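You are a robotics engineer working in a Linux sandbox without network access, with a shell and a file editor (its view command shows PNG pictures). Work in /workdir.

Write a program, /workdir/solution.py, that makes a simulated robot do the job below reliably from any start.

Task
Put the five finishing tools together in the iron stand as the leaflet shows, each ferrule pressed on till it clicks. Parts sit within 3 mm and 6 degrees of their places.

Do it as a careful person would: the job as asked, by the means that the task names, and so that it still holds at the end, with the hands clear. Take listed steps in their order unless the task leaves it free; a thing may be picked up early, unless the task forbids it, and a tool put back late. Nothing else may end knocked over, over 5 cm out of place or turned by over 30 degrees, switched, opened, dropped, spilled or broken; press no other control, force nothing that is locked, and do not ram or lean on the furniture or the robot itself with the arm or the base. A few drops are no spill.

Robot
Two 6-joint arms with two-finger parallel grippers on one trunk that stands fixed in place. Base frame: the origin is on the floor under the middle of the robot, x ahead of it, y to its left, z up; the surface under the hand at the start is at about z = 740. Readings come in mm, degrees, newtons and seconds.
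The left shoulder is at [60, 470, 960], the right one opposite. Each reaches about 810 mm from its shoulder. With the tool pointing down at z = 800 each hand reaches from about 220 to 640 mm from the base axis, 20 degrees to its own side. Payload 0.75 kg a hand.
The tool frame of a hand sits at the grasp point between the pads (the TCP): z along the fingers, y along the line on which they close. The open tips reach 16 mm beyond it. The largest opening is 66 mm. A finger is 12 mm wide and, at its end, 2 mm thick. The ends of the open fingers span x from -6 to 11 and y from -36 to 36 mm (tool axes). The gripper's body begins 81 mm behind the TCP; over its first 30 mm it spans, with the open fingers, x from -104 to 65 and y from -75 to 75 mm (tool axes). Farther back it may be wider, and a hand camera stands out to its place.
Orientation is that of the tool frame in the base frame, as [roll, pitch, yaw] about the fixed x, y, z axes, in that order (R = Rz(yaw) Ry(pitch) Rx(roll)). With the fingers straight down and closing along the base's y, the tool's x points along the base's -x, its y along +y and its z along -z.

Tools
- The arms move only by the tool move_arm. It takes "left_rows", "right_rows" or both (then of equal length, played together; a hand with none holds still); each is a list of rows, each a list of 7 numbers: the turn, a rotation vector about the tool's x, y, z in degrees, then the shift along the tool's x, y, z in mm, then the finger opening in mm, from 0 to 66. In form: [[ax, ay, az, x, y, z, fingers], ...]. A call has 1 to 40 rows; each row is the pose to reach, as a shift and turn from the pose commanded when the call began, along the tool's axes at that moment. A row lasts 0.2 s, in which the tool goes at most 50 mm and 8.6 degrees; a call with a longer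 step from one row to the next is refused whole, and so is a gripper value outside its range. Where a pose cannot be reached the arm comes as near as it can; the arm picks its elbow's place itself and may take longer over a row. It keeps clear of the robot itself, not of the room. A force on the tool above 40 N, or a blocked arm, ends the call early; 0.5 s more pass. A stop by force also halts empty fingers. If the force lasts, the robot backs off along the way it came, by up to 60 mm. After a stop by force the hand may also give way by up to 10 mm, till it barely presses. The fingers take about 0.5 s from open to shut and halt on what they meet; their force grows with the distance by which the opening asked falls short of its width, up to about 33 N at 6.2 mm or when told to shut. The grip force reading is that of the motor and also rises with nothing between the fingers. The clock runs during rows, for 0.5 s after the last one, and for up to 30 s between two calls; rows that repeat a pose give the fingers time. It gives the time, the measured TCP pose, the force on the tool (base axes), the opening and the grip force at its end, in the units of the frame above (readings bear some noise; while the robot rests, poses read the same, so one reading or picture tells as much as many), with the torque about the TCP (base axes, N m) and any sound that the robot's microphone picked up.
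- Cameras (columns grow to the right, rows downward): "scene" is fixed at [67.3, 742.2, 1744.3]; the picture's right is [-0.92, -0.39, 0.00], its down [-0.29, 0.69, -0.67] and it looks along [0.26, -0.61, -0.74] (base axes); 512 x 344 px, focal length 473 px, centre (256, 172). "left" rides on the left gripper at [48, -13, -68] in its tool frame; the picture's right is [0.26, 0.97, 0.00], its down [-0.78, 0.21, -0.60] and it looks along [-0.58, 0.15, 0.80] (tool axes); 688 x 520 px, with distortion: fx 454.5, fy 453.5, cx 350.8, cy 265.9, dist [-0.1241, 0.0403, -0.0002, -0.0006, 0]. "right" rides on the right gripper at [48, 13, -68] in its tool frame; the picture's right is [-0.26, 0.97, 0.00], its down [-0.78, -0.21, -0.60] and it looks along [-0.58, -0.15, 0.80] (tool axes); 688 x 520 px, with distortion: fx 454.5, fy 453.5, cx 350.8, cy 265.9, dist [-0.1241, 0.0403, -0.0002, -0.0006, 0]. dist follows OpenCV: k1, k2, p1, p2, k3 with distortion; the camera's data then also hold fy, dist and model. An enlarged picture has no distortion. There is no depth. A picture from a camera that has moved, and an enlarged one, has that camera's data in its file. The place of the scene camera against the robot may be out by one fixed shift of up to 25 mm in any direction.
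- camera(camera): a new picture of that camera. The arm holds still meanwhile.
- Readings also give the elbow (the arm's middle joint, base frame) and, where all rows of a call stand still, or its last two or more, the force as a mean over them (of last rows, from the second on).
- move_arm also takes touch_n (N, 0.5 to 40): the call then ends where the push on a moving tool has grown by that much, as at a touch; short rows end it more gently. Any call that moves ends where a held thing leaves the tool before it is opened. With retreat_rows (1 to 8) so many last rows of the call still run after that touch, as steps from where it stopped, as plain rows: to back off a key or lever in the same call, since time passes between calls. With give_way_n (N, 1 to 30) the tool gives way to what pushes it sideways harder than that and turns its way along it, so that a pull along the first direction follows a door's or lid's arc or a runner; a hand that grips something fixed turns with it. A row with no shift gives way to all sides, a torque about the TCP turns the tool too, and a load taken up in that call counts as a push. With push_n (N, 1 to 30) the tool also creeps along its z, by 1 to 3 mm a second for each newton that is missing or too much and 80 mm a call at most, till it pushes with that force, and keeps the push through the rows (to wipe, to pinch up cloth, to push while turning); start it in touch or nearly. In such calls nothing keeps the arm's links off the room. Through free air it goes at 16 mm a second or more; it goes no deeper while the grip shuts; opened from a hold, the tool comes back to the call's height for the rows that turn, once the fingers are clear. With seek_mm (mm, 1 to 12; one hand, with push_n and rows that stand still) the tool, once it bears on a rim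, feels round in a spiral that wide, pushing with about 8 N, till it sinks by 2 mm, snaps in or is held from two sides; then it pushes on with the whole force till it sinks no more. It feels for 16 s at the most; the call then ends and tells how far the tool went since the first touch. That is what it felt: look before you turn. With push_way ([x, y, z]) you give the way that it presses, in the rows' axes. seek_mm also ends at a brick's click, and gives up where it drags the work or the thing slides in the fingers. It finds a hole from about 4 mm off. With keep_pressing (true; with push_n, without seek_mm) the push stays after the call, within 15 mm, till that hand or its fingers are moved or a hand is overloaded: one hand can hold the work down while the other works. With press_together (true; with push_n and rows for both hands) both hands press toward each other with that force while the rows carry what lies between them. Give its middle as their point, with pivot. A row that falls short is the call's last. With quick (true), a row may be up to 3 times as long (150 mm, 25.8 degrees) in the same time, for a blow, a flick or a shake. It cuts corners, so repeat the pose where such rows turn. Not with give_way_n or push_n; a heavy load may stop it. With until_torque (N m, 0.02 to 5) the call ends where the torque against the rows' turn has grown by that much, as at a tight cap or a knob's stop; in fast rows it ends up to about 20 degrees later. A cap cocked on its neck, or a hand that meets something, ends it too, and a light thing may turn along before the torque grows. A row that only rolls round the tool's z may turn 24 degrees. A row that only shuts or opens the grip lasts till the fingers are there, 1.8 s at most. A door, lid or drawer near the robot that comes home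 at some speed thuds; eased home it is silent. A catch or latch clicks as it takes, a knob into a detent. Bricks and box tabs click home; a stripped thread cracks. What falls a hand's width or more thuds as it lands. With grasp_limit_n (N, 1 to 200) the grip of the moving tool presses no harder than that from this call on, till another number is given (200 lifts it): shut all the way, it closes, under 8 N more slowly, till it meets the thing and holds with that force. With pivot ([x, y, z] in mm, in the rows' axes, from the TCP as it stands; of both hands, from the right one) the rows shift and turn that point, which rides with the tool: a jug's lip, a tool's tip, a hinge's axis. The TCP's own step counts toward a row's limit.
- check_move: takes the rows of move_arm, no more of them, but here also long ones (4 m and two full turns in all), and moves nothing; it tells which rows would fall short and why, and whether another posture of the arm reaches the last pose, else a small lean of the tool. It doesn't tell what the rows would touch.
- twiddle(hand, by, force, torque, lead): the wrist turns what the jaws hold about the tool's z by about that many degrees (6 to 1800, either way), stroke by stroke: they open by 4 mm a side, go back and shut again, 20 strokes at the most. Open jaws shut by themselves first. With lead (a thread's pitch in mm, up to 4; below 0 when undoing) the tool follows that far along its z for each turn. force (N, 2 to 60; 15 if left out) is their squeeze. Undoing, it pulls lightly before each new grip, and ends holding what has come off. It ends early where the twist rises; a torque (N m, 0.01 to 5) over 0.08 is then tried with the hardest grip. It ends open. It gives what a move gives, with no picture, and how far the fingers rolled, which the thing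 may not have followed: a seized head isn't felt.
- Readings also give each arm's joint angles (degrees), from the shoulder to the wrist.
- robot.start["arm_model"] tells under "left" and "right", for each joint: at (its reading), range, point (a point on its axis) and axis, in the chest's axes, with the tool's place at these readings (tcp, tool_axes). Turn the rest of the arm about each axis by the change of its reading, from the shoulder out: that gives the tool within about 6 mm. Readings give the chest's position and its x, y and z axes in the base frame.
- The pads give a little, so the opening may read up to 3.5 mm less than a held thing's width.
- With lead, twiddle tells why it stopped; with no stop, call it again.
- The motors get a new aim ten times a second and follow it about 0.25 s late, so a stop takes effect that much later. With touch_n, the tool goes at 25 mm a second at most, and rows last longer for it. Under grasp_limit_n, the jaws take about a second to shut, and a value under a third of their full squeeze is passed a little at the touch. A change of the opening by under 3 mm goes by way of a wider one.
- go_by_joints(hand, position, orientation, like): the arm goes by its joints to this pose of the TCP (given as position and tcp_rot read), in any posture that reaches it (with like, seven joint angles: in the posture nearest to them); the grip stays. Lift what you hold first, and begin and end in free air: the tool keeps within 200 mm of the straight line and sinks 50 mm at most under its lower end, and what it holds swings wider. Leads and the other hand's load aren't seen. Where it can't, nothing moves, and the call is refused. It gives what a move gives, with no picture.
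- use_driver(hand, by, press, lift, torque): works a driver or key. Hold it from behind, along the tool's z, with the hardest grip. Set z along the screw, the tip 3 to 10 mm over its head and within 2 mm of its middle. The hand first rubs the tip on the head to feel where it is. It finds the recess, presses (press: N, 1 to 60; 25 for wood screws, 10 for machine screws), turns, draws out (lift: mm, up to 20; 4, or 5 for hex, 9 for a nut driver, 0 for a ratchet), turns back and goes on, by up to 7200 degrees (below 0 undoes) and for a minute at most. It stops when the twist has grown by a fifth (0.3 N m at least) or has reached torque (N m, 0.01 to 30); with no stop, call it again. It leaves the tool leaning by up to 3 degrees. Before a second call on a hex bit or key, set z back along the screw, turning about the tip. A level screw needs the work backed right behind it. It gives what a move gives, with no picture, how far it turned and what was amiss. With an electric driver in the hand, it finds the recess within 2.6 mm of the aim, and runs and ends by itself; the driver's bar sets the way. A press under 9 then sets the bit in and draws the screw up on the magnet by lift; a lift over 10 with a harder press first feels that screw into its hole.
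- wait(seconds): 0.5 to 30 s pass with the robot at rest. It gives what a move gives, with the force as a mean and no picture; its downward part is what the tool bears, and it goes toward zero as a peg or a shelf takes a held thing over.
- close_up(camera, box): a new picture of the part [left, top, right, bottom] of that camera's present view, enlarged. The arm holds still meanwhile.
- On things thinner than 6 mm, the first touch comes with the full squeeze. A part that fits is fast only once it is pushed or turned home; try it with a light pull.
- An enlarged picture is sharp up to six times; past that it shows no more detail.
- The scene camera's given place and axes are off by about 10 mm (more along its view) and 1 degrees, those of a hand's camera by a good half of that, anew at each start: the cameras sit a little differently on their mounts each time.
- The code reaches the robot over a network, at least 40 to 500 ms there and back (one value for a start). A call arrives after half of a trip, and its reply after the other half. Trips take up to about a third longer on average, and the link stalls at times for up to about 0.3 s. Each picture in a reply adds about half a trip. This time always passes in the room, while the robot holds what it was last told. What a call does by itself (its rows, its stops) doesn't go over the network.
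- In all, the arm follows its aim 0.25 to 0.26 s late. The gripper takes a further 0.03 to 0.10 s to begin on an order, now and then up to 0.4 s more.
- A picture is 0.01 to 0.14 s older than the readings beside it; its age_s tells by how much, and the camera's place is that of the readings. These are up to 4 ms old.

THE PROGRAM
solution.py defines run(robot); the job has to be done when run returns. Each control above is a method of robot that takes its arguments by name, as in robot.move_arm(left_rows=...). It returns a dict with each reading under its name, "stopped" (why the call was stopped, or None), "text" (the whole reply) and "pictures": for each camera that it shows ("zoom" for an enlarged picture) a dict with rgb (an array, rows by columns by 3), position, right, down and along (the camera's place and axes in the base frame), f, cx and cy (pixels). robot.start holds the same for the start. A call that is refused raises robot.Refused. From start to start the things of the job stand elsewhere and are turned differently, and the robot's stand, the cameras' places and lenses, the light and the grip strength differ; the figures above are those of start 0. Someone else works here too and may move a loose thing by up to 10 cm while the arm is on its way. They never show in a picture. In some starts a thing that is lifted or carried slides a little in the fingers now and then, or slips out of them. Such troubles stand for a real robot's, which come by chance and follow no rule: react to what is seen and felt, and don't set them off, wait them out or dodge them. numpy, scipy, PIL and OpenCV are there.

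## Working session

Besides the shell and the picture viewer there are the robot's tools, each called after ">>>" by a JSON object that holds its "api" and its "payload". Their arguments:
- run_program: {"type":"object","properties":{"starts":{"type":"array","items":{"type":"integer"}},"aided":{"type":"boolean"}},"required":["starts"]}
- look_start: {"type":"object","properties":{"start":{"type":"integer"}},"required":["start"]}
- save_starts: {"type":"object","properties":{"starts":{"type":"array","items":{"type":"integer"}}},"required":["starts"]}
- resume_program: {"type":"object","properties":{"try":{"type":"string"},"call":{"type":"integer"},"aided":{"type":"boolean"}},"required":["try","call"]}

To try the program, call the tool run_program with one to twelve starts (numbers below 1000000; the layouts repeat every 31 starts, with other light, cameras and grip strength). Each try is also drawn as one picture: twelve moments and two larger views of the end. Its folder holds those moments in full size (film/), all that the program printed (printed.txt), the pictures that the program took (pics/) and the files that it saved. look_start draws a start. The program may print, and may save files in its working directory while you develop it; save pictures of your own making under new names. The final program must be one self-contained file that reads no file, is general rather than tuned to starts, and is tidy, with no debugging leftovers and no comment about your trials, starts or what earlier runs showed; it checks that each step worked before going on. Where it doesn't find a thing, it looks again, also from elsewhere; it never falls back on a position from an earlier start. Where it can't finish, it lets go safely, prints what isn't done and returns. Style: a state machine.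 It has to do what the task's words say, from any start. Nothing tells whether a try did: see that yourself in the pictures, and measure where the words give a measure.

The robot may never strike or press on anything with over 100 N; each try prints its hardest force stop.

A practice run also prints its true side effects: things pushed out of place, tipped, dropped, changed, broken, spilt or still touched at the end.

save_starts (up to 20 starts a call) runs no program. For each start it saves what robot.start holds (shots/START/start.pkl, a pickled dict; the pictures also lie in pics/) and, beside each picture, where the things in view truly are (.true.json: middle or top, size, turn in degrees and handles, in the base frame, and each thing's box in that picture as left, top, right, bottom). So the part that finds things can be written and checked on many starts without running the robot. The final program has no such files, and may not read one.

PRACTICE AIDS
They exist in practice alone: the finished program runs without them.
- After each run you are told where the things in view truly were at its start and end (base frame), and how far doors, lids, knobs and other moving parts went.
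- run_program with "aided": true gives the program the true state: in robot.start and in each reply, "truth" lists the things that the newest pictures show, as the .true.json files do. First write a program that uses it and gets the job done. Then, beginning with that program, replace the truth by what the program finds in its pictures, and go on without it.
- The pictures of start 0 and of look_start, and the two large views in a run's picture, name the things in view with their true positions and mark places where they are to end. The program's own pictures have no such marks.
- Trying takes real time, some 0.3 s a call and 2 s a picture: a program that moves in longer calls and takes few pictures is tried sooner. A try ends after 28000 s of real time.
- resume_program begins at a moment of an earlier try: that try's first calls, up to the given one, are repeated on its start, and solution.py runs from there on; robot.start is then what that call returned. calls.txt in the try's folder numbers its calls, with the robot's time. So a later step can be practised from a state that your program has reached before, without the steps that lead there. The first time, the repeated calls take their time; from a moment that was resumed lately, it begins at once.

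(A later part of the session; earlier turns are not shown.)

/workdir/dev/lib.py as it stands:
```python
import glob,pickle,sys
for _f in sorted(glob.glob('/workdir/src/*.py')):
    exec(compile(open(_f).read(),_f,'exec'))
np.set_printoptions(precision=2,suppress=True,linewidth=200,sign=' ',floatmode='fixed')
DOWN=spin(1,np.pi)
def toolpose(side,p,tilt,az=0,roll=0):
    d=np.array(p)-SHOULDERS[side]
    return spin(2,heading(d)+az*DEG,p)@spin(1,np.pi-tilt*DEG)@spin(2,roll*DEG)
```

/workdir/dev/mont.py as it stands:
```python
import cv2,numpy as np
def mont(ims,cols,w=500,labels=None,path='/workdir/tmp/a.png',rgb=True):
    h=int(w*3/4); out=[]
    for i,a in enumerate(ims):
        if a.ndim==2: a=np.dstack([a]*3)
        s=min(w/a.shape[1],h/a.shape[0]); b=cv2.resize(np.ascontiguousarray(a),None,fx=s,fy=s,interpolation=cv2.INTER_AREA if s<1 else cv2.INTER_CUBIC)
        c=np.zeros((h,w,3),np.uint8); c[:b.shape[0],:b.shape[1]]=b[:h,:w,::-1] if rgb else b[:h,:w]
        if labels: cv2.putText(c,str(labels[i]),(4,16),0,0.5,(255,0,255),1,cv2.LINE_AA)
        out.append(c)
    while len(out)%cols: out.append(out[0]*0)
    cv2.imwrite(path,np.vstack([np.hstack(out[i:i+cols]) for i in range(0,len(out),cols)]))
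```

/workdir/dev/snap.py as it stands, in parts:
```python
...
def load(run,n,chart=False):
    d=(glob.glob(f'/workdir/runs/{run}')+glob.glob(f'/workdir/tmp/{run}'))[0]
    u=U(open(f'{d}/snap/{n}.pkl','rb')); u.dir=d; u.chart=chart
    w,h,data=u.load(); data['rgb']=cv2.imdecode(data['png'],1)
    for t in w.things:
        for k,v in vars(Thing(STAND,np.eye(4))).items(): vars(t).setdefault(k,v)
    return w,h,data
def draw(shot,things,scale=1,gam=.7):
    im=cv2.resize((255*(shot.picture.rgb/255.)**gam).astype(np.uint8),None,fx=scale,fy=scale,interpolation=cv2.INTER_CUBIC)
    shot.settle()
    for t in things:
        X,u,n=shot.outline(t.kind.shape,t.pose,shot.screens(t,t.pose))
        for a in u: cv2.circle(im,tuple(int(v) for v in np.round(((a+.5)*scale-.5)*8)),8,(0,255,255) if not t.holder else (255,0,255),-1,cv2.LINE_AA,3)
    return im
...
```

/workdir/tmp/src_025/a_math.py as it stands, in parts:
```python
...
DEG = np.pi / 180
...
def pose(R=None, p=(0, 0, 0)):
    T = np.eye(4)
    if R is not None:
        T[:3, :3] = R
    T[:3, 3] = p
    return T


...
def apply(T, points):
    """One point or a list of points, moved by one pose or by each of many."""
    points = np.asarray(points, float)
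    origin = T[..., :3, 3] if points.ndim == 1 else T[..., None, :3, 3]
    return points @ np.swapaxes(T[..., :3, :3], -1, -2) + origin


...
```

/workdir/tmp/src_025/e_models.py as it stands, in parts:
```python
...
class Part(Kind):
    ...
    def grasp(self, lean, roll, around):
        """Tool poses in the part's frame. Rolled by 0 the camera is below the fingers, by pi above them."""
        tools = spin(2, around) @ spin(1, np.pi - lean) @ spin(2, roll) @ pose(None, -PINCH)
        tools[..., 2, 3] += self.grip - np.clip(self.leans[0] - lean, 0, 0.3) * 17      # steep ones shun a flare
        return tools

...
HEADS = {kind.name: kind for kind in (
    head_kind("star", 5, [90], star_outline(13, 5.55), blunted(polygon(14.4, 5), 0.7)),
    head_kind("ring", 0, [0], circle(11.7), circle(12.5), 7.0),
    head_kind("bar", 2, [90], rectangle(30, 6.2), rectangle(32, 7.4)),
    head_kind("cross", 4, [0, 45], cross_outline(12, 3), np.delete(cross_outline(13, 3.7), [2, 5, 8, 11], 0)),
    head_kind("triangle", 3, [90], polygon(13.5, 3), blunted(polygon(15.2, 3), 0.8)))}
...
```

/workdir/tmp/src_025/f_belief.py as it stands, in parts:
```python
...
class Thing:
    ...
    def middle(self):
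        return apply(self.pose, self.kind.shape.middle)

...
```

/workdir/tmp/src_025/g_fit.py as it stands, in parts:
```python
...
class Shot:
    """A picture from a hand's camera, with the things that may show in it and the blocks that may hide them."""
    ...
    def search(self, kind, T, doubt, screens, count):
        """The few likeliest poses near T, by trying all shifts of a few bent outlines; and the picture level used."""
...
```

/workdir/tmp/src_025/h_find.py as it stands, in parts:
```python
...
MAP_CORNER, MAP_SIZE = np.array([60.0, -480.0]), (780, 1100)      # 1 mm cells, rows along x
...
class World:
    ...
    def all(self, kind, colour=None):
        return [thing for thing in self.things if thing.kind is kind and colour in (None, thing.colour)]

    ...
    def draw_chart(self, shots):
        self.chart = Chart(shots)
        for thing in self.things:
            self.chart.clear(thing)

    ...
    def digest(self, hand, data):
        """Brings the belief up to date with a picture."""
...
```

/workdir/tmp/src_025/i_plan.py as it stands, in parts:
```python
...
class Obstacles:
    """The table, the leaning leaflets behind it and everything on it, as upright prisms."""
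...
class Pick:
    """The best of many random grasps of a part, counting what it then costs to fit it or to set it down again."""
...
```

View /workdir/tmp/a.png

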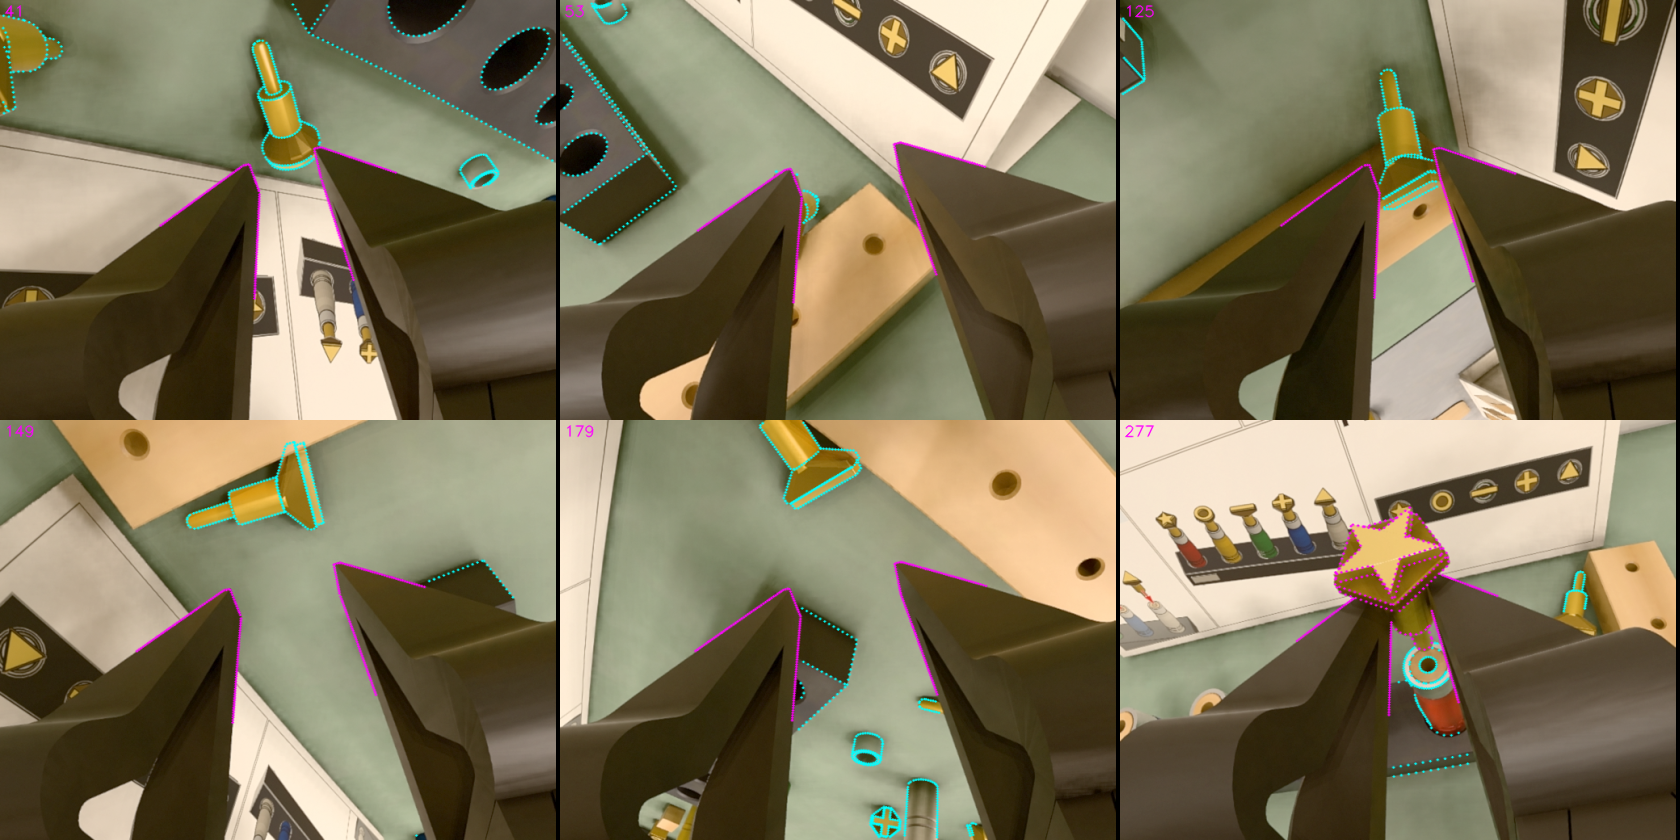

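```bash
cd /workdir && f(){ awk -v a=$2 -v b=$3 '{n=substr($1,2)+0} n>=a && n<=b' runs/$1/log.txt | sed 's/ t[0-9]* c[0-9]*\]/]/' | cut -c1-${4:-130}; }; declare -f f > dev/f.sh; f 025_start63 135 300 100 | grep -v " pic[0-9]\|steer\|press\|width\|WEIGH\|turn cost"; echo; f 025_start66 38 135 | grep -v "pic[0-9]* wide l\| new \| ident"
```

```text
[135] MISHAP shove the part is not to be seen
[135] RECOVER 
[139] CHOOSE 
[139] PICK ferrule[ 625.2 -247.8  746.7] right cost 8.6 w20 lean 9f cant 0 FETCH
[154] RELAY 
[154]   set down [ 275.0 -240.0  740.0]
[166] CHOOSE 
[166] PICK ferrule[391.5 -99.0 746.7] right cost 8.0 w20 lean 0 cant 0 FETCH
[178] RELAY 
[178]   set down [ 260.0 -165.0  740.0]
[190] CHOOSE 
[190] PICK star[406.6 -47.3 748.6] right cost 8.1 w13 lean 79 cant 0 FETCH
[193]   ident star [406.6 -47.4 748.5] 4 | 16.3 10.7 9.0 11.8 11.1
[207]   ident star [408.1 -48.0 783.5] 4 | 16.3 10.7 9.0 11.8 11.1
[207] RELAY 
[207]   set down [ 335.0 -190.0  742.8]
[219] CHOOSE 
[219] PICK red handle[451.4  19.5 785.1] left cost 8.3 w24 lean 5f cant 0 FETCH
[232] RELAY 
[232]   set down [260.0 120.0 740.0]
[244] CHOOSE 
[244] PICK ferrule[ 354.3 -235.3  746.7] right cost 8.0 w20 lean 0 cant 0 FETCH
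[256] RELAY 
[256]   set down [ 350.0 -240.0  740.0]
[268] CHOOSE 
[268] PICK star[ 335.0 -164.8  748.6] right cost 12.1 w13 lean 79 cant 0 FETCH
[271]   ident star [ 335.0 -164.9  748.7] 5 | 21.3 14.1 11.8 15.8 14.4
[282]   ident star [ 335.3 -164.4  784.9] 5 | 21.3 14.1 11.8 15.8 14.4
[282] RELAY 
[282]   set down [ 335.0 -190.0  742.8]
[294] CHOOSE 
[294] PICK star[ 336.0 -163.9  748.8] right cost 16.1 w13 lean 79f cant 0 FETCH
[297]   ident star [ 336.0 -163.9  748.7] 6 | 26.0 16.3 13.6 18.1 17.0

[38]  pic23 zoom r bar:0.67/0.6
[40]  pic24 wide r bar:0.81/0.2
[42]  pic25 wide r stan:0.83/0.2 ring:0.72/0.2 ferr:0.61/0.3
[42] FIND_STAND 
[44]  pic26 wide r stan:0.89/0.7 whit:0.76/0.7 gree:0.86/0.9 star:0.77/0.5 cros:0.79/0.7 ferr:0.58/0.7 ferr:0.74/0.4 yell:0.72/0.6
[47] CHOOSE 
[47] PICK ring[531.0 -28.6 747.7] right cost 24.7 w13 lean 72 cant 27 FETCH
[50]  pic28 wide r stan:0.77/0.0 gree:0.69/0.4 ring:0.76/0.1
[51]  pic29 zoom r stan:0.88/0.0 ring:0.74/0.1
[55]  pic30 wide r stan:0.72/0.0 cros:0.77/0.3 ring:0.78/0.2
[59] MISHAP steer the hand is held up
[59] RECOVER 
[63]  pic31 wide r stan:0.76/0.0 gree:0.68/0.1 cros:0.73/0.1 ring:0.83/4.3
[63] CHOOSE 
[63] PICK ring[534.5 -26.9 747.9] right cost 24.5 w13 lean 69 cant 35 FETCH
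[65]  pic32 wide r stan:0.71/0.0 ring:0.78/0.1
[66]  pic33 zoom r stan:0.94/0.0 ring:0.75/0.1
[69]  pic34 wide r stan:0.76/0.0 ring:0.80/0.1
[77] MISHAP steer the hand is held up
[77] RECOVER 
[81]  pic35 wide r stan:0.76/0.0 yell:0.55/0.1 ring:0.78/7.6 ferr:0.71/0.0 ferr:0.62/0.0
[81] CHOOSE 
[81] PICK ring[541.6 -26.3 748.0] left cost 21.6 w13 lean 51f cant -30 FETCH
[85]  pic37 zoom l stan:0.92/0.0 ring:0.72/0.2
[94]   steer 0.5 5 [ 0.2 -0.5 -0.4  0.3  0.5 -0.0]
[98] MISHAP grip the fingers missed the part
[98] RECOVER 
[102] CHOOSE 
[102] PICK ring[541.7 -26.3 748.0] left cost 24.0 w13 lean 56f cant -29 FETCH
[105]  pic41 zoom l stan:0.93/0.0
[105] MISHAP grip the part is not to be seen
[105] RECOVER 
[109] CHOOSE 
[109] SHOVE ring[541.8 -26.3 748.0] right cost 20.4 [36.0  0.0  0.0] -> [568.2 -22.3 748.0]
[112]   forget ring [541.8 -26.3 748.0]
[112]  pic43 wide r stan:0.60/0.0 ring:x2
[113]  pic44 zoom r stan:0.92/0.0 ring:0.70/0.1
[113] MISHAP shove the part is not to be seen
[113] RECOVER 
[117]  pic45 wide r stan:0.56/0.2 bar:0.74/0.1 ring:0.78/0.1
[117] CHOOSE 
[117] SEARCH ["the yellow tool's ring"]
[119]  pic46 wide r stan:0.69/0.3 ring:0.79/0.1 ferr:0.79/0.0
[120]  pic47 zoom r stan:0.97/0.0 ring:0.69/0.1
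[120] CHOOSE 
[120] PICK ring[550.9 -28.3 746.8] left cost 13.1 w13 lean 45f cant 0 FETCH
[124]  pic49 zoom l stan:0.94/0.1
[130]   steer 0.6 2 [ 0.2 -0.3 -0.5  0.8  0.5 -0.0]
[132]   width 11.5
[134] WEIGH_UP 
[135]  pic51 zoom l stan:0.99/0.0 ring*:0.51/4.9
[135]   turn cost inf lean 53f cant -1 pinch at [-1.0  0.5 24.9]
[135] RELAY 
[135]   turn cost inf lean 53f cant -1 pinch at [-1.0  0.5 24.9]
[135]   set down [251.2 217.7 742.2]
```

```bash
cd /workdir && export OMP_NUM_THREADS=1; python dev/snap.py 025_start66 28 30 34 38 43 46
```

```text
(no output)
```

View /workdir/tmp/a.png

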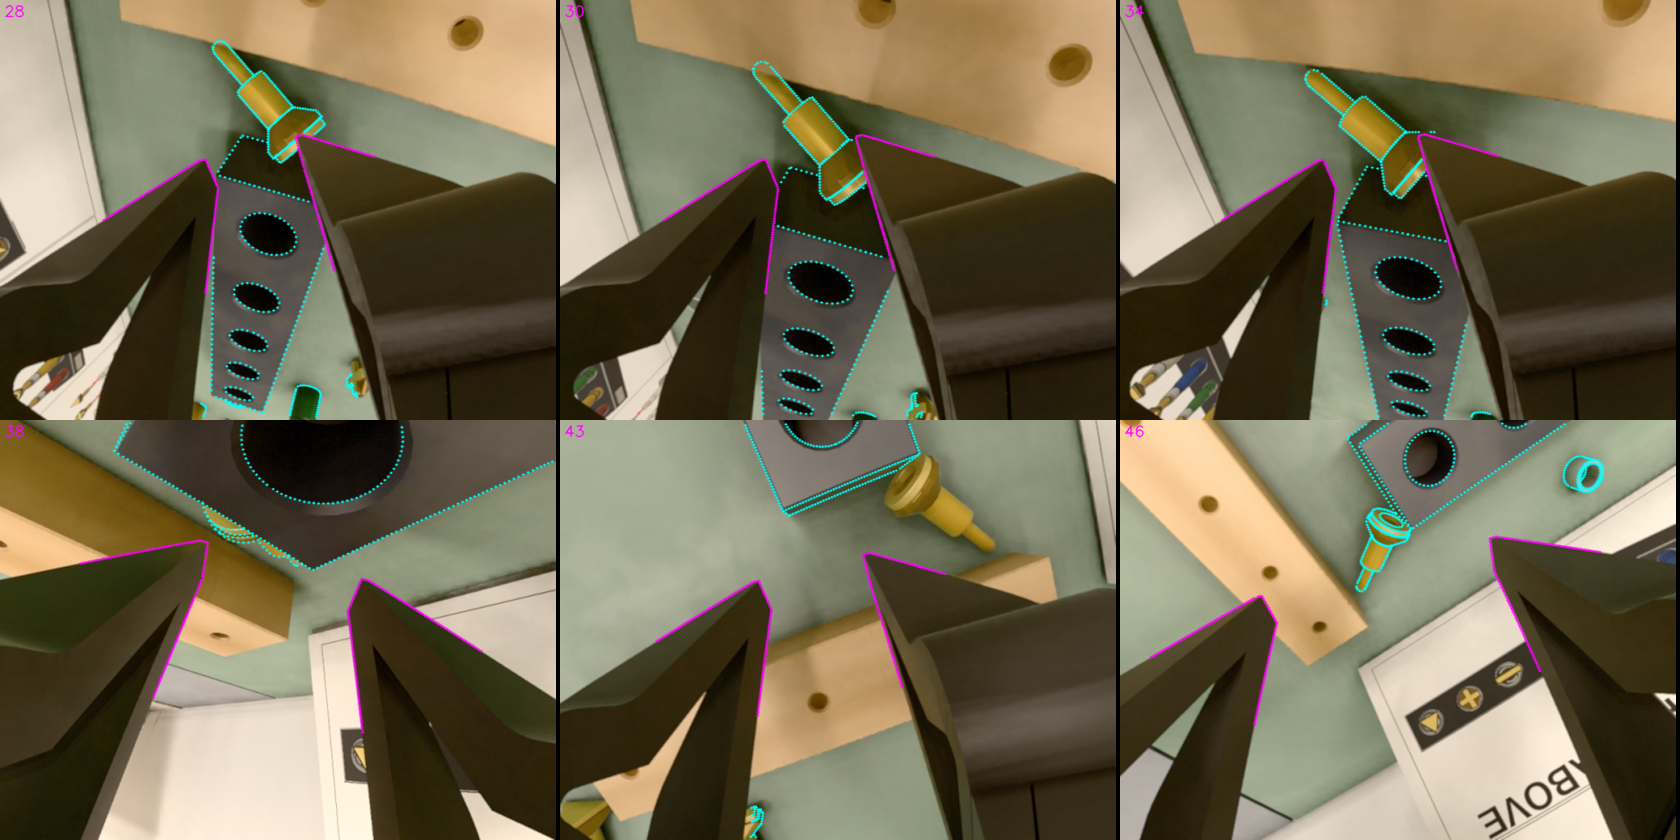

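```bash
cd /workdir && cat dev/replay.py | head -30; cat > dev/t_corner.py <<'E'
import sys,time
sys.path.insert(0,'/workdir/dev')
from snap import *
def crop(w,part,R=110,z=4):
    ob=Obstacles([t for t in w.things if t is not part and not t.holder],w.chart)
    c=part.middle[:2]; i,j=(c-MAP_CORNER).astype(int)
    H=w.chart.clutter[i-R:i+R,j-R:j+R].astype(float); im=np.dstack([255-H*5]*3).clip(0,255).astype(np.uint8)
    im[w.chart.wall[i-R:i+R,j-R:j+R]<=0]=(255,200,200)
    im=cv2.resize(im,None,fx=z,fy=z,interpolation=cv2.INTER_NEAREST)
    for t in w.things:
        for p in t.kind.shape.pieces:
            P=apply(t.pose,p)[:,:2]-MAP_CORNER-[i-R,j-R]
            cv2.polylines(im,[cv2.convexHull((P[:,::-1]*z).astype(np.int32))],True,(0,0,255) if t is not part else (255,0,0),1)
    return np.ascontiguousarray(im[::-1,::-1]),ob
def g(pk,part):
    if not pk.hand: return 'none'
    T=part.pose@pk.grasp
    return f'{pk.hand.side} {pk.cost:.1f} w{pk.width:.0f} lean {np.arccos(-pk.grasp[2,2])/DEG:.0f} askew {np.arcsin(pk.grasp[2,1])/DEG:.0f} z {np.round(T[:3,2],2)} y {np.round(T[:3,1],2)}'
if __name__=='__main__':
    ims=[]
    for a in sys.argv[1:]:
        run,n,name=a.split(':'); w,h,d=load(run,n,True); w.digest(h,d)
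        part=[t for t in w.things if t.kind.name==name and t.loose][0]; im,ob=crop(w,part); ims.append(im)
        for least in (0.5,-1,-2.5,-5):
            t=time.time(); pk=Pick(w.hands,ob,part,least=least,count=15000); print(a,least,g(pk,part),f'{time.time()-t:.1f}s')
    mont(ims,len(ims) if len(ims)<4 else 3,520,sys.argv[1:])
E
OMP_NUM_THREADS=1 python dev/t_corner.py 025_start63:41:bar 025_start63:149:bar 025_start66:28:ring
```

```text
import sys,re,time; sys.path.insert(0,'/workdir/dev')
from snap import *
def job(run,n=None):
    if n is None:
        for l in open(f'/workdir/runs/{run}/log.txt'):
            m=re.search(r' pic(\d+)',l)
            if m: n=int(m[1])
            if ' PICK' in l: break
    w,h,d=load(run,n,True); w.digest(h,d)
    j=Job.__new__(Job); j.world=w; j.hands=w.hands; j.hand=h; j.hint=None; j.fitted={}; j.mends=dict.fromkeys(SLOTS,0); j.shots=[]; j.reachable=set()
    j.part=j.pick=j.source=j.slot=j.turn=None; j.mishaps=j.shoves=j.searches=j.reviews=j.stand_doubts=0
    for t in w.things:
        if t.fitted:
            k=int(np.argmin([abs(apply(inv(w.stand.pose),t.pose[:3,3])[0]-x) for x in SOCKETS])); j.fitted[(t.kind,k)]=t
    return j
def gd(g): return f'lean {np.arccos(-g[2,2])/DEG:.0f}{"f" if g[2,0]>0 else ""} cant {np.arcsin(g[2,1])/DEG:.0f}'
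025_start63:41:bar 0.5 right 13.5 w13 lean 42 askew 0 z [ 0.34 -0.34 -0.88] y [ 0.89 -0.19  0.41] 0.1s
025_start63:41:bar -1 right 13.5 w13 lean 42 askew 0 z [ 0.34 -0.34 -0.88] y [ 0.89 -0.19  0.41] 0.1s
025_start63:41:bar -2.5 right 13.5 w13 lean 42 askew 0 z [ 0.34 -0.34 -0.88] y [ 0.89 -0.19  0.41] 0.1s
025_start63:41:bar -5 right 13.5 w13 lean 42 askew 0 z [ 0.34 -0.34 -0.88] y [ 0.89 -0.19  0.41] 0.1s
025_start63:149:bar 0.5 none 1.4s
025_start63:149:bar -1 right 27.7 w6 lean 57 askew 0 z [ 0.51 -0.41 -0.76] y [ 0.19  0.91 -0.37] 1.3s
025_start63:149:bar -2.5 right 27.7 w6 lean 57 askew 0 z [ 0.51 -0.41 -0.76] y [ 0.19  0.91 -0.37] 1.3s
025_start63:149:bar -5 right 27.7 w6 lean 57 askew 0 z [ 0.51 -0.41 -0.76] y [ 0.19  0.91 -0.37] 1.3s
025_start66:28:ring 0.5 right 25.0 w13 lean 71 askew 35 z [ 0.22  0.14 -0.97] y [-0.92 -0.30 -0.26] 0.8s
025_start66:28:ring -1 right 25.0 w13 lean 71 askew 35 z [ 0.22  0.14 -0.97] y [-0.92 -0.30 -0.26] 0.8s
025_start66:28:ring -2.5 right 25.0 w13 lean 71 askew 35 z [ 0.22  0.14 -0.97] y [-0.92 -0.30 -0.26] 0.9s
025_start66:28:ring -5 right 25.0 w13 lean 71 askew 35 z [ 0.22  0.14 -0.97] y [-0.92 -0.30 -0.26] 0.9s
```

View /workdir/tmp/a.png

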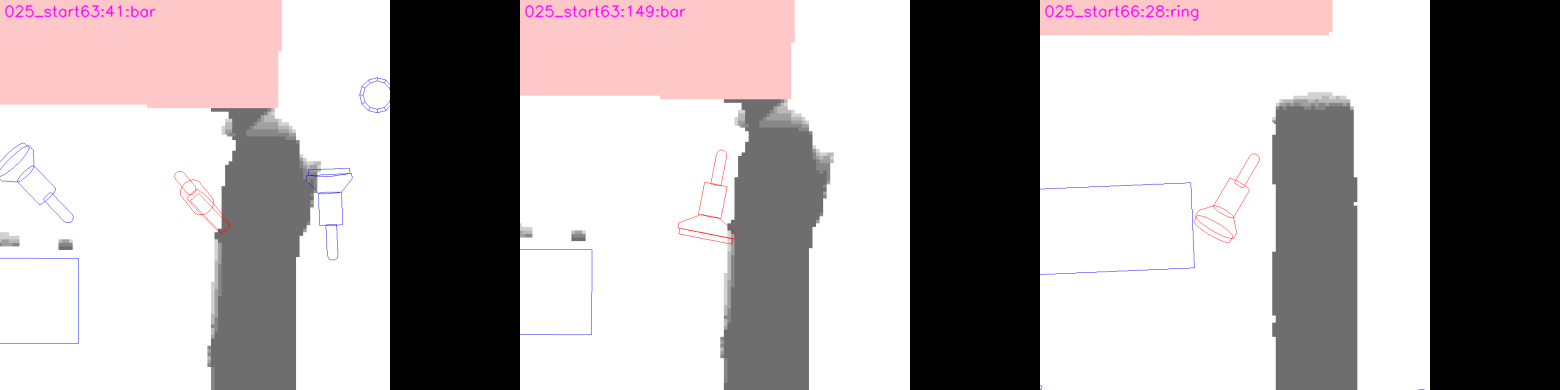

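```bash
cd /workdir && cat dev/t_chart.py | head -30; grep -n "SEARCH\|CHOOSE" runs/025_start63/log.txt | head -3; . dev/f.sh; f 025_start63 39 73 150
```

```text
import sys,re; sys.path.insert(0,'/workdir/dev')
from top import *
def survey(run):
    ns=[]
    for l in open(f'/workdir/runs/{run}/log.txt'):
        m=re.search(r' pic(\d+) (\w+)',l)
        if m:
            last_=int(m[1])
            if m[2]=='wide': ns.append(last_)
        if 'FIND_STAND' in l: break
    w,h,d=load(run,last_); w.digest(h,d); shots=[]
    for n in ns:
        _,h2,d=load(run,n); h=[x for x in w.hands if x.side==h2.side][0]; q,wd=h.q,h.width; h.q,h.width=h2.q,h2.width
        shots.append(Shot(h,d,w.things,[])); h.q,h.width=q,wd
    return w,shots
if __name__=='__main__':
    ims=[]
    for r in sys.argv[1:]:
        w,shots=survey(r); w.chart=Chart(shots); ims.append(top(w,(200,840,-480,620),1))
    mont(ims,3,620,sys.argv[1:])
49:[39 t91 c40] CHOOSE 
50:[39 t91 c40] SEARCH ["the green tool's bar"]
75:[72 t188 c91] CHOOSE 
[39]  pic22 wide r stan:0.77/0.0 red:0.89/0.0 tria:0.73/0.3 ring:0.70/0.3 ferr:0.74/0.0
[39] FIND_STAND 
[39] CHOOSE 
[39] SEARCH ["the green tool's bar"]
[42]  pic23 wide l stan:0.77/0.0 gree:0.84/0.0 whit:0.75/0.1 red:0.84/0.0 star:0.75/0.0 cros:0.72/0.1 ferr:0.80/0.1 ferr:0.74/0.0 ferr:0.57/0.0
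[44]  pic24 wide l stan:0.77/0.0 gree:0.85/0.0 whit:0.79/0.0 red:0.85/0.0 yell:0.82/0.0 blue:0.89/0.1 star:0.77/0.0 cros:0.75/0.0 ferr:0.56/0.0
[45]  pic25 zoom l cros:0.77/0.2
[45]   ident cross [337.5 102.2 748.4] 3 | 10.9 10.4 8.2 13.6 8.8
[47]  pic26 wide l stan:0.73/0.0 gree:0.86/0.0 whit:0.78/0.0 red:0.81/0.0 yell:0.72/0.1 blue:0.86/0.1 star:0.65/0.1 cros:0.77/0.0 ring:0.76/0.3 ferr:0
[48]  pic27 zoom l stan:0.95/0.0 ring:0.78/0.1
[48]   ident ring [572.2 -57.9 747.7] 3 | 9.4 13.0 7.0 10.3 8.5
[50]  pic28 wide l stan:0.80/0.0 gree:0.84/0.0 whit:0.77/0.0 red:0.82/0.0 yell:0.74/0.0 blue:0.87/0.1 star:0.70/0.0 cros:0.65/0.0 ring:0.68/0.0 ferr:0
[52]  pic29 wide l stan:0.90/0.0 gree:0.91/0.0 yell:0.75/0.0 blue:0.87/0.0 cros:0.65/0.0 ferr:0.69/0.0
[54]  pic30 wide l stan:0.86/0.0 gree:0.92/0.0 yell:0.82/0.0 cros:0.69/0.0 ferr:0.64/0.0
[56]  pic31 wide l stan:0.92/0.0 gree:0.82/0.0 whit:0.81/0.0 red:0.87/0.0 yell:0.85/0.0 star:0.65/0.0 cros:0.77/0.0 ferr:0.62/0.0 ferr:0.72/0.0
[57]  pic32 zoom l whit:0.66/0.0 red:0.76/0.0 star:0.76/0.0 ferr:0.90/0.0
[57]   ident star [406.7 -47.4 748.6] 3 | 11.5 7.5 6.5 8.0 7.7
[59]  pic33 wide l stan:0.96/0.0 gree:0.92/0.0 whit:0.74/0.1 red:0.88/0.0 cros:0.83/0.0 ferr:0.76/0.1
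[61]  pic34 wide l stan:0.85/0.0 gree:0.83/0.0 whit:0.74/0.1 red:0.87/0.0 star:0.78/0.0 ferr:0.82/0.0 ferr:0.80/0.0 ferr:0.66/0.0
[63]  pic35 wide l stan:0.99/0.0 whit:0.80/0.0 star:0.75/0.0 cros:0.81/0.0 ferr:0.87/0.0 ferr:0.79/0.1
[65]  pic36 wide l ferr:0.77/0.0
[67]  pic37 wide l stan:0.77/0.0 tria:0.86/0.2 star:0.85/0.0 ferr:0.78/0.1 ferr:0.71/0.0
[70]  pic38 wide r tria:0.81/0.1 ferr:0.77/0.1
[70]   new bar [ 565.6 -149.8  762.6] tilt 30
[71]  pic39 zoom r tria:0.85/0.4
[71]   ident triangle [ 557.6 -221.8  750.0] 3 | 8.7 7.9 8.2 5.7 13.9
[72]  pic40 zoom r bar:0.65/1.3
[72]   ident bar [ 569.2 -144.7  762.6] 1 | 1.6 1.2 3.6 2.2 1.7
[72] CHOOSE 
[72] PICK ring[572.2 -57.9 747.8] right cost 10.3 w13 lean 103 cant 0 FETCH
```

```bash
cd /workdir && cat > dev/t_corner2.py <<'E'
import sys,re
sys.path.insert(0,'/workdir/dev')
from t_corner import *
def shots_upto(run,w,last):
    out=[]
    for l in open(f'/workdir/runs/{run}/log.txt'):
        m=re.search(r' pic(\d+) wide',l)
        if m and int(m[1])<=last:
            _,h2,d=load(run,m[1]); h=[x for x in w.hands if x.side==h2.side][0]; q,wd=h.q,h.width; h.q,h.width=h2.q,h2.width
            out.append(Shot(h,d,w.things,[])); h.q,h.width=q,wd
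    return out
if __name__=='__main__':
    run='025_start63'; w,h,d=load(run,40); w.digest(h,d); w.draw_chart(shots_upto(run,w,40))
    w2,h,d=load(run,52); w2.digest(h,d); w2.chart=w.chart
    part=w2.all(HEADS['bar'])[0]; im,ob=crop(w2,part); print(part.pose)
    for c in (3000,6000,15000,15001,15002,60000): print(c,g(Pick(w2.hands,ob,part,count=c),part))
    mont([im],1,520,['first'])
E
OMP_NUM_THREADS=1 python dev/t_corner2.py
```

```text
[[  -0.59    0.67   -0.46  581.14]
 [  -0.56   -0.74   -0.36 -135.38]
 [  -0.58    0.04    0.81  741.10]
 [   0.00    0.00    0.00    1.00]]
3000 none
6000 none
15000 none
15001 none
15002 right 17.3 w13 lean 43 askew -6 z [ 0.37 -0.36 -0.86] y [ 0.92  0.02  0.39]
60000 right 19.3 w13 lean 43 askew -9 z [ 0.33 -0.35 -0.87] y [ 0.94  0.02  0.35]
```

View /workdir/tmp/a.png

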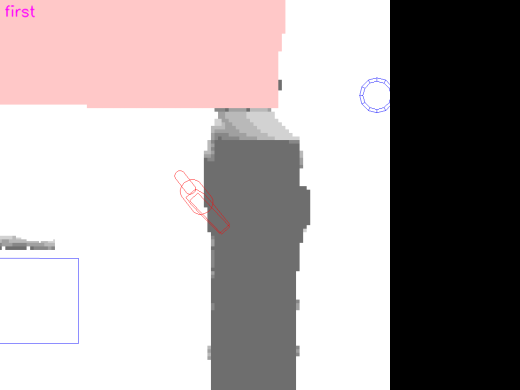

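```bash
cd /workdir && . dev/f.sh; f 025_start79 50 58 150; f 025_start81 118 124 150; f 025_start80 0 900 110 | grep "SEARCH\|new \|forget\|MISHAP\|PICK.*[rsgle]\[" | grep -v "handle\[\|ferrule\[" | tail -32;  f 025_start80 494 506 150; f 025_start80 652 662 150
```

```text
[50]   steer 0.7 1 [ 0.1  0.2 -1.3  1.5  0.0  0.5]
[52]   width 22.3
[54] WEIGH_UP 
[55]  pic28 wide l red*:0.59/2.4
[55]   turn cost 0.7 lean 44f cant 0 pinch at [-0.3  0.9 56.7]
[55] FIT the red tool's handle
[57]  pic29 wide l red*:0.61/0.8 tria:0.86/0.1 ring:0.86/0.4 ferr:0.82/0.1
[57] DOUBT_STAND 
[57]   set down [665.8 409.9 740.0]
[118]   width 22.3
[120] WEIGH_UP 
[121]  pic40 wide l red*:0.73/1.4
[121]   turn cost 0.1 lean 41 cant -0 pinch at [-0.3  0.2 57.0]
[121] FIT the red tool's handle
[123]  pic41 wide l red*:0.61/1.2 yell:0.81/0.0 ferr:0.70/0.0
[123] DOUBT_STAND 
[123]   set down [616.4  21.4 740.0]
[11]   new ferrule [414.9 -36.0 746.8] tilt 0
[15]   new handle [410.5 251.4 785.0] tilt 0
[15]   new ring [369.9 142.3 748.0] tilt 77
[15]   new ferrule [292.0 157.3 746.8] tilt 0
[18]   new ferrule [310.0  36.0 746.8] tilt 0
[32]   new ferrule [ 506.0 -268.0  746.8] tilt 0
[34]   new star [ 575.9 -243.2  748.9] tilt 79
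[34]   new bar [ 665.9 -201.3  746.5] tilt 90
[43] PICK triangle[561.3 -41.6 750.1] right cost 24.3 w6 lean 111f cant 11 FETCH
[180]   forget bar [ 667.4 -206.7  747.4]
[180] SEARCH ["the green tool's bar"]
[222] SEARCH ["the green tool's bar"]
[229]   new bar [ 582.9 -144.0  757.6] tilt 50
[231]   forget bar [ 580.1 -138.8  754.8]
[258]   new bar [ 665.3 -202.8  746.5] tilt 90
[277]   forget bar [ 667.1 -207.4  748.0]
[298] SEARCH ["the green tool's bar"]
[304]   new bar [ 648.6 -198.3  758.3] tilt 110
[305]   forget bar [ 648.7 -194.1  759.0]
[308]   new bar [ 664.8 -201.2  746.5] tilt 90
[500]   forget ferrule [ 506.3 -268.2  746.7]
[500] MISHAP grip the part is not to be seen
[504] SEARCH ["the white tool's ferrule"]
[506]   new ferrule [ 601.0 -291.0  746.8] tilt 0
[545] PICK star[ 581.1 -245.8  748.6] right cost 3.0 w13 lean 65f cant 0 slot
[579] PICK ring[367.7 145.5 747.9] left cost 2.8 w13 lean 73f cant 0 slot
[620] PICK bar[ 667.9 -206.8  746.7] right cost 12.1 w13 lean 102 cant 0 slot
[654] PICK bar[428.3   2.4 745.1] left cost 5.2 w13 lean 72f cant 0 slot
[660] MISHAP grip the part has moved
[664] PICK bar[427.8   1.5 745.6] left cost 4.4 w13 lean 69f cant 0 slot
[700] PICK cross[325.5 -77.0 748.3] right cost 2.7 w13 lean 66f cant 0 slot
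[738] PICK triangle[ 335.8 -166.1  750.3] right cost 3.3 w13 lean 66f cant 0 slot
[494]  pic141 zoom r stan:0.69/0.1 whit^:0.86/0.8 blue^:0.82/0.4 ferr^:0.82/1.6
[494]   fault the blue tool's ferrule None [-0.9  0.4 -1.2] tilt 0.1
[494] CHOOSE 
[494] PICK ferrule[ 506.3 -268.2  746.7] right cost 0.7 w20 lean 11f cant 0 slot
[497]  pic142 wide r tria:0.71/0.1 ferr:0.87/0.0
[499]  pic143 wide r ferr:x1
[500]   forget ferrule [ 506.3 -268.2  746.7]
[500]  pic144 zoom r ferr:x2
[500] MISHAP grip the part is not to be seen
[500] RECOVER 
[504]  pic145 wide r tria:0.67/0.0
[504] CHOOSE 
[504] SEARCH ["the white tool's ferrule"]
[506]  pic146 wide r stan:0.90/0.1 whit^:0.86/0.3 tria:0.79/0.0 bar:0.91/0.4 star:0.79/0.0 cros:0.75/0.0
[506]   new ferrule [ 601.0 -291.0  746.8] tilt 0
[654]  pic180 wide r stan:0.82/0.0 gree^:0.76/0.0 bar:0.60/2.6
[654] CHOOSE 
[654] PICK bar[428.3   2.4 745.1] left cost 5.2 w13 lean 72f cant 0 slot
[657]  pic181 wide l stan:0.91/0.0 whit^:0.70/0.5 bar:0.75/1.1 cros:0.81/0.0 ferr^:0.80/0.2
[658]  pic182 zoom l stan:0.82/1.3 bar:0.68/0.7
[658]   ident bar [428.0   1.7 745.8] 4 | 7.4 6.4 16.5 0.8 7.7
[660]  pic183 wide l stan:0.88/1.1 whit^:0.79/0.1 bar:0.76/0.2 cros:0.94/0.0
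[660] MISHAP grip the part has moved
[660] RECOVER 
```

```bash
cd /workdir && . dev/f.sh; f 025_start80 140 180 150 | grep "pic.*bar"; f 025_start80 229 231 150;  f 025_start80 259 277 150 | grep "bar"
```

```text
[144]  pic44 wide l stan:0.72/0.0 yell^:0.78/0.3 red^:0.84/0.0 bar:x1 ferr:0.86/0.0
[159]  pic48 wide l stan:0.68/0.5 yell^:0.98/0.0 gree*:0.69/0.6 star:0.62/0.4 ferr:0.82/0.0 bar:x1
[162]  pic49 wide l stan:0.58/0.3 yell^:0.88/0.1 gree*:0.65/0.4 star:0.54/0.1 ferr:0.85/0.0 bar:x1
[180]  pic50 wide l stan:0.64/0.1 yell^:0.84/0.2 gree^:0.66/0.4 star:0.61/0.2 ferr:0.84/0.0 ferr:0.52/0.1 bar:x2
[229]  pic75 wide l stan:0.88/0.1 yell^:0.77/0.0 whit:0.75/0.0 gree^:0.85/0.0 tria:0.76/0.1 cros:0.83/0.0 ring:0.80/0.0 ferr:0.70/0.0 ferr:0.70/0.0
[229]   new bar [ 582.9 -144.0  757.6] tilt 50
[231]   forget bar [ 580.1 -138.8  754.8]
[231]  pic76 wide l stan:0.89/0.0 gree^:0.79/0.0 star:0.68/0.0 ferr:0.70/0.0 ferr:0.84/0.0 bar:x1
[259]  pic90 zoom r bar:0.68/1.4
[259]   ident bar [ 667.1 -207.4  747.9] 1 | 2.9 2.8 4.1 -0.2 2.6
[274]  pic94 wide l stan:1.00/0.0 blue*:0.69/0.9 gree^:0.79/0.0 bar:x1
[277]   forget bar [ 667.1 -207.4  748.0]
[277]  pic95 wide l stan:0.89/0.0 blue*:0.66/0.4 gree^:0.73/0.2 bar:x2
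```

```bash
cd /workdir && export OMP_NUM_THREADS=1; cat > dev/snap2.py <<'E'
import sys; sys.path.insert(0,'/workdir/dev')
from snap import *
def view0(run,n):
    w,h,d=load(run,n,True); things=list(w.things); sh=w.digest(h,d); sh.things=things
    return draw(sh,things+[sh.fingers]+w.chart.blocks)
if __name__=='__main__':
    a=sys.argv[1:]; mont([view0(*x.split(':')) for x in a],min(2,len(a)) if len(a)<5 else 3,600 if len(a)<5 else 500,a)
E
python dev/snap2.py 025_start80:50 025_start80:95 025_start79:29 025_start81:41
```

```text
(no output)
```

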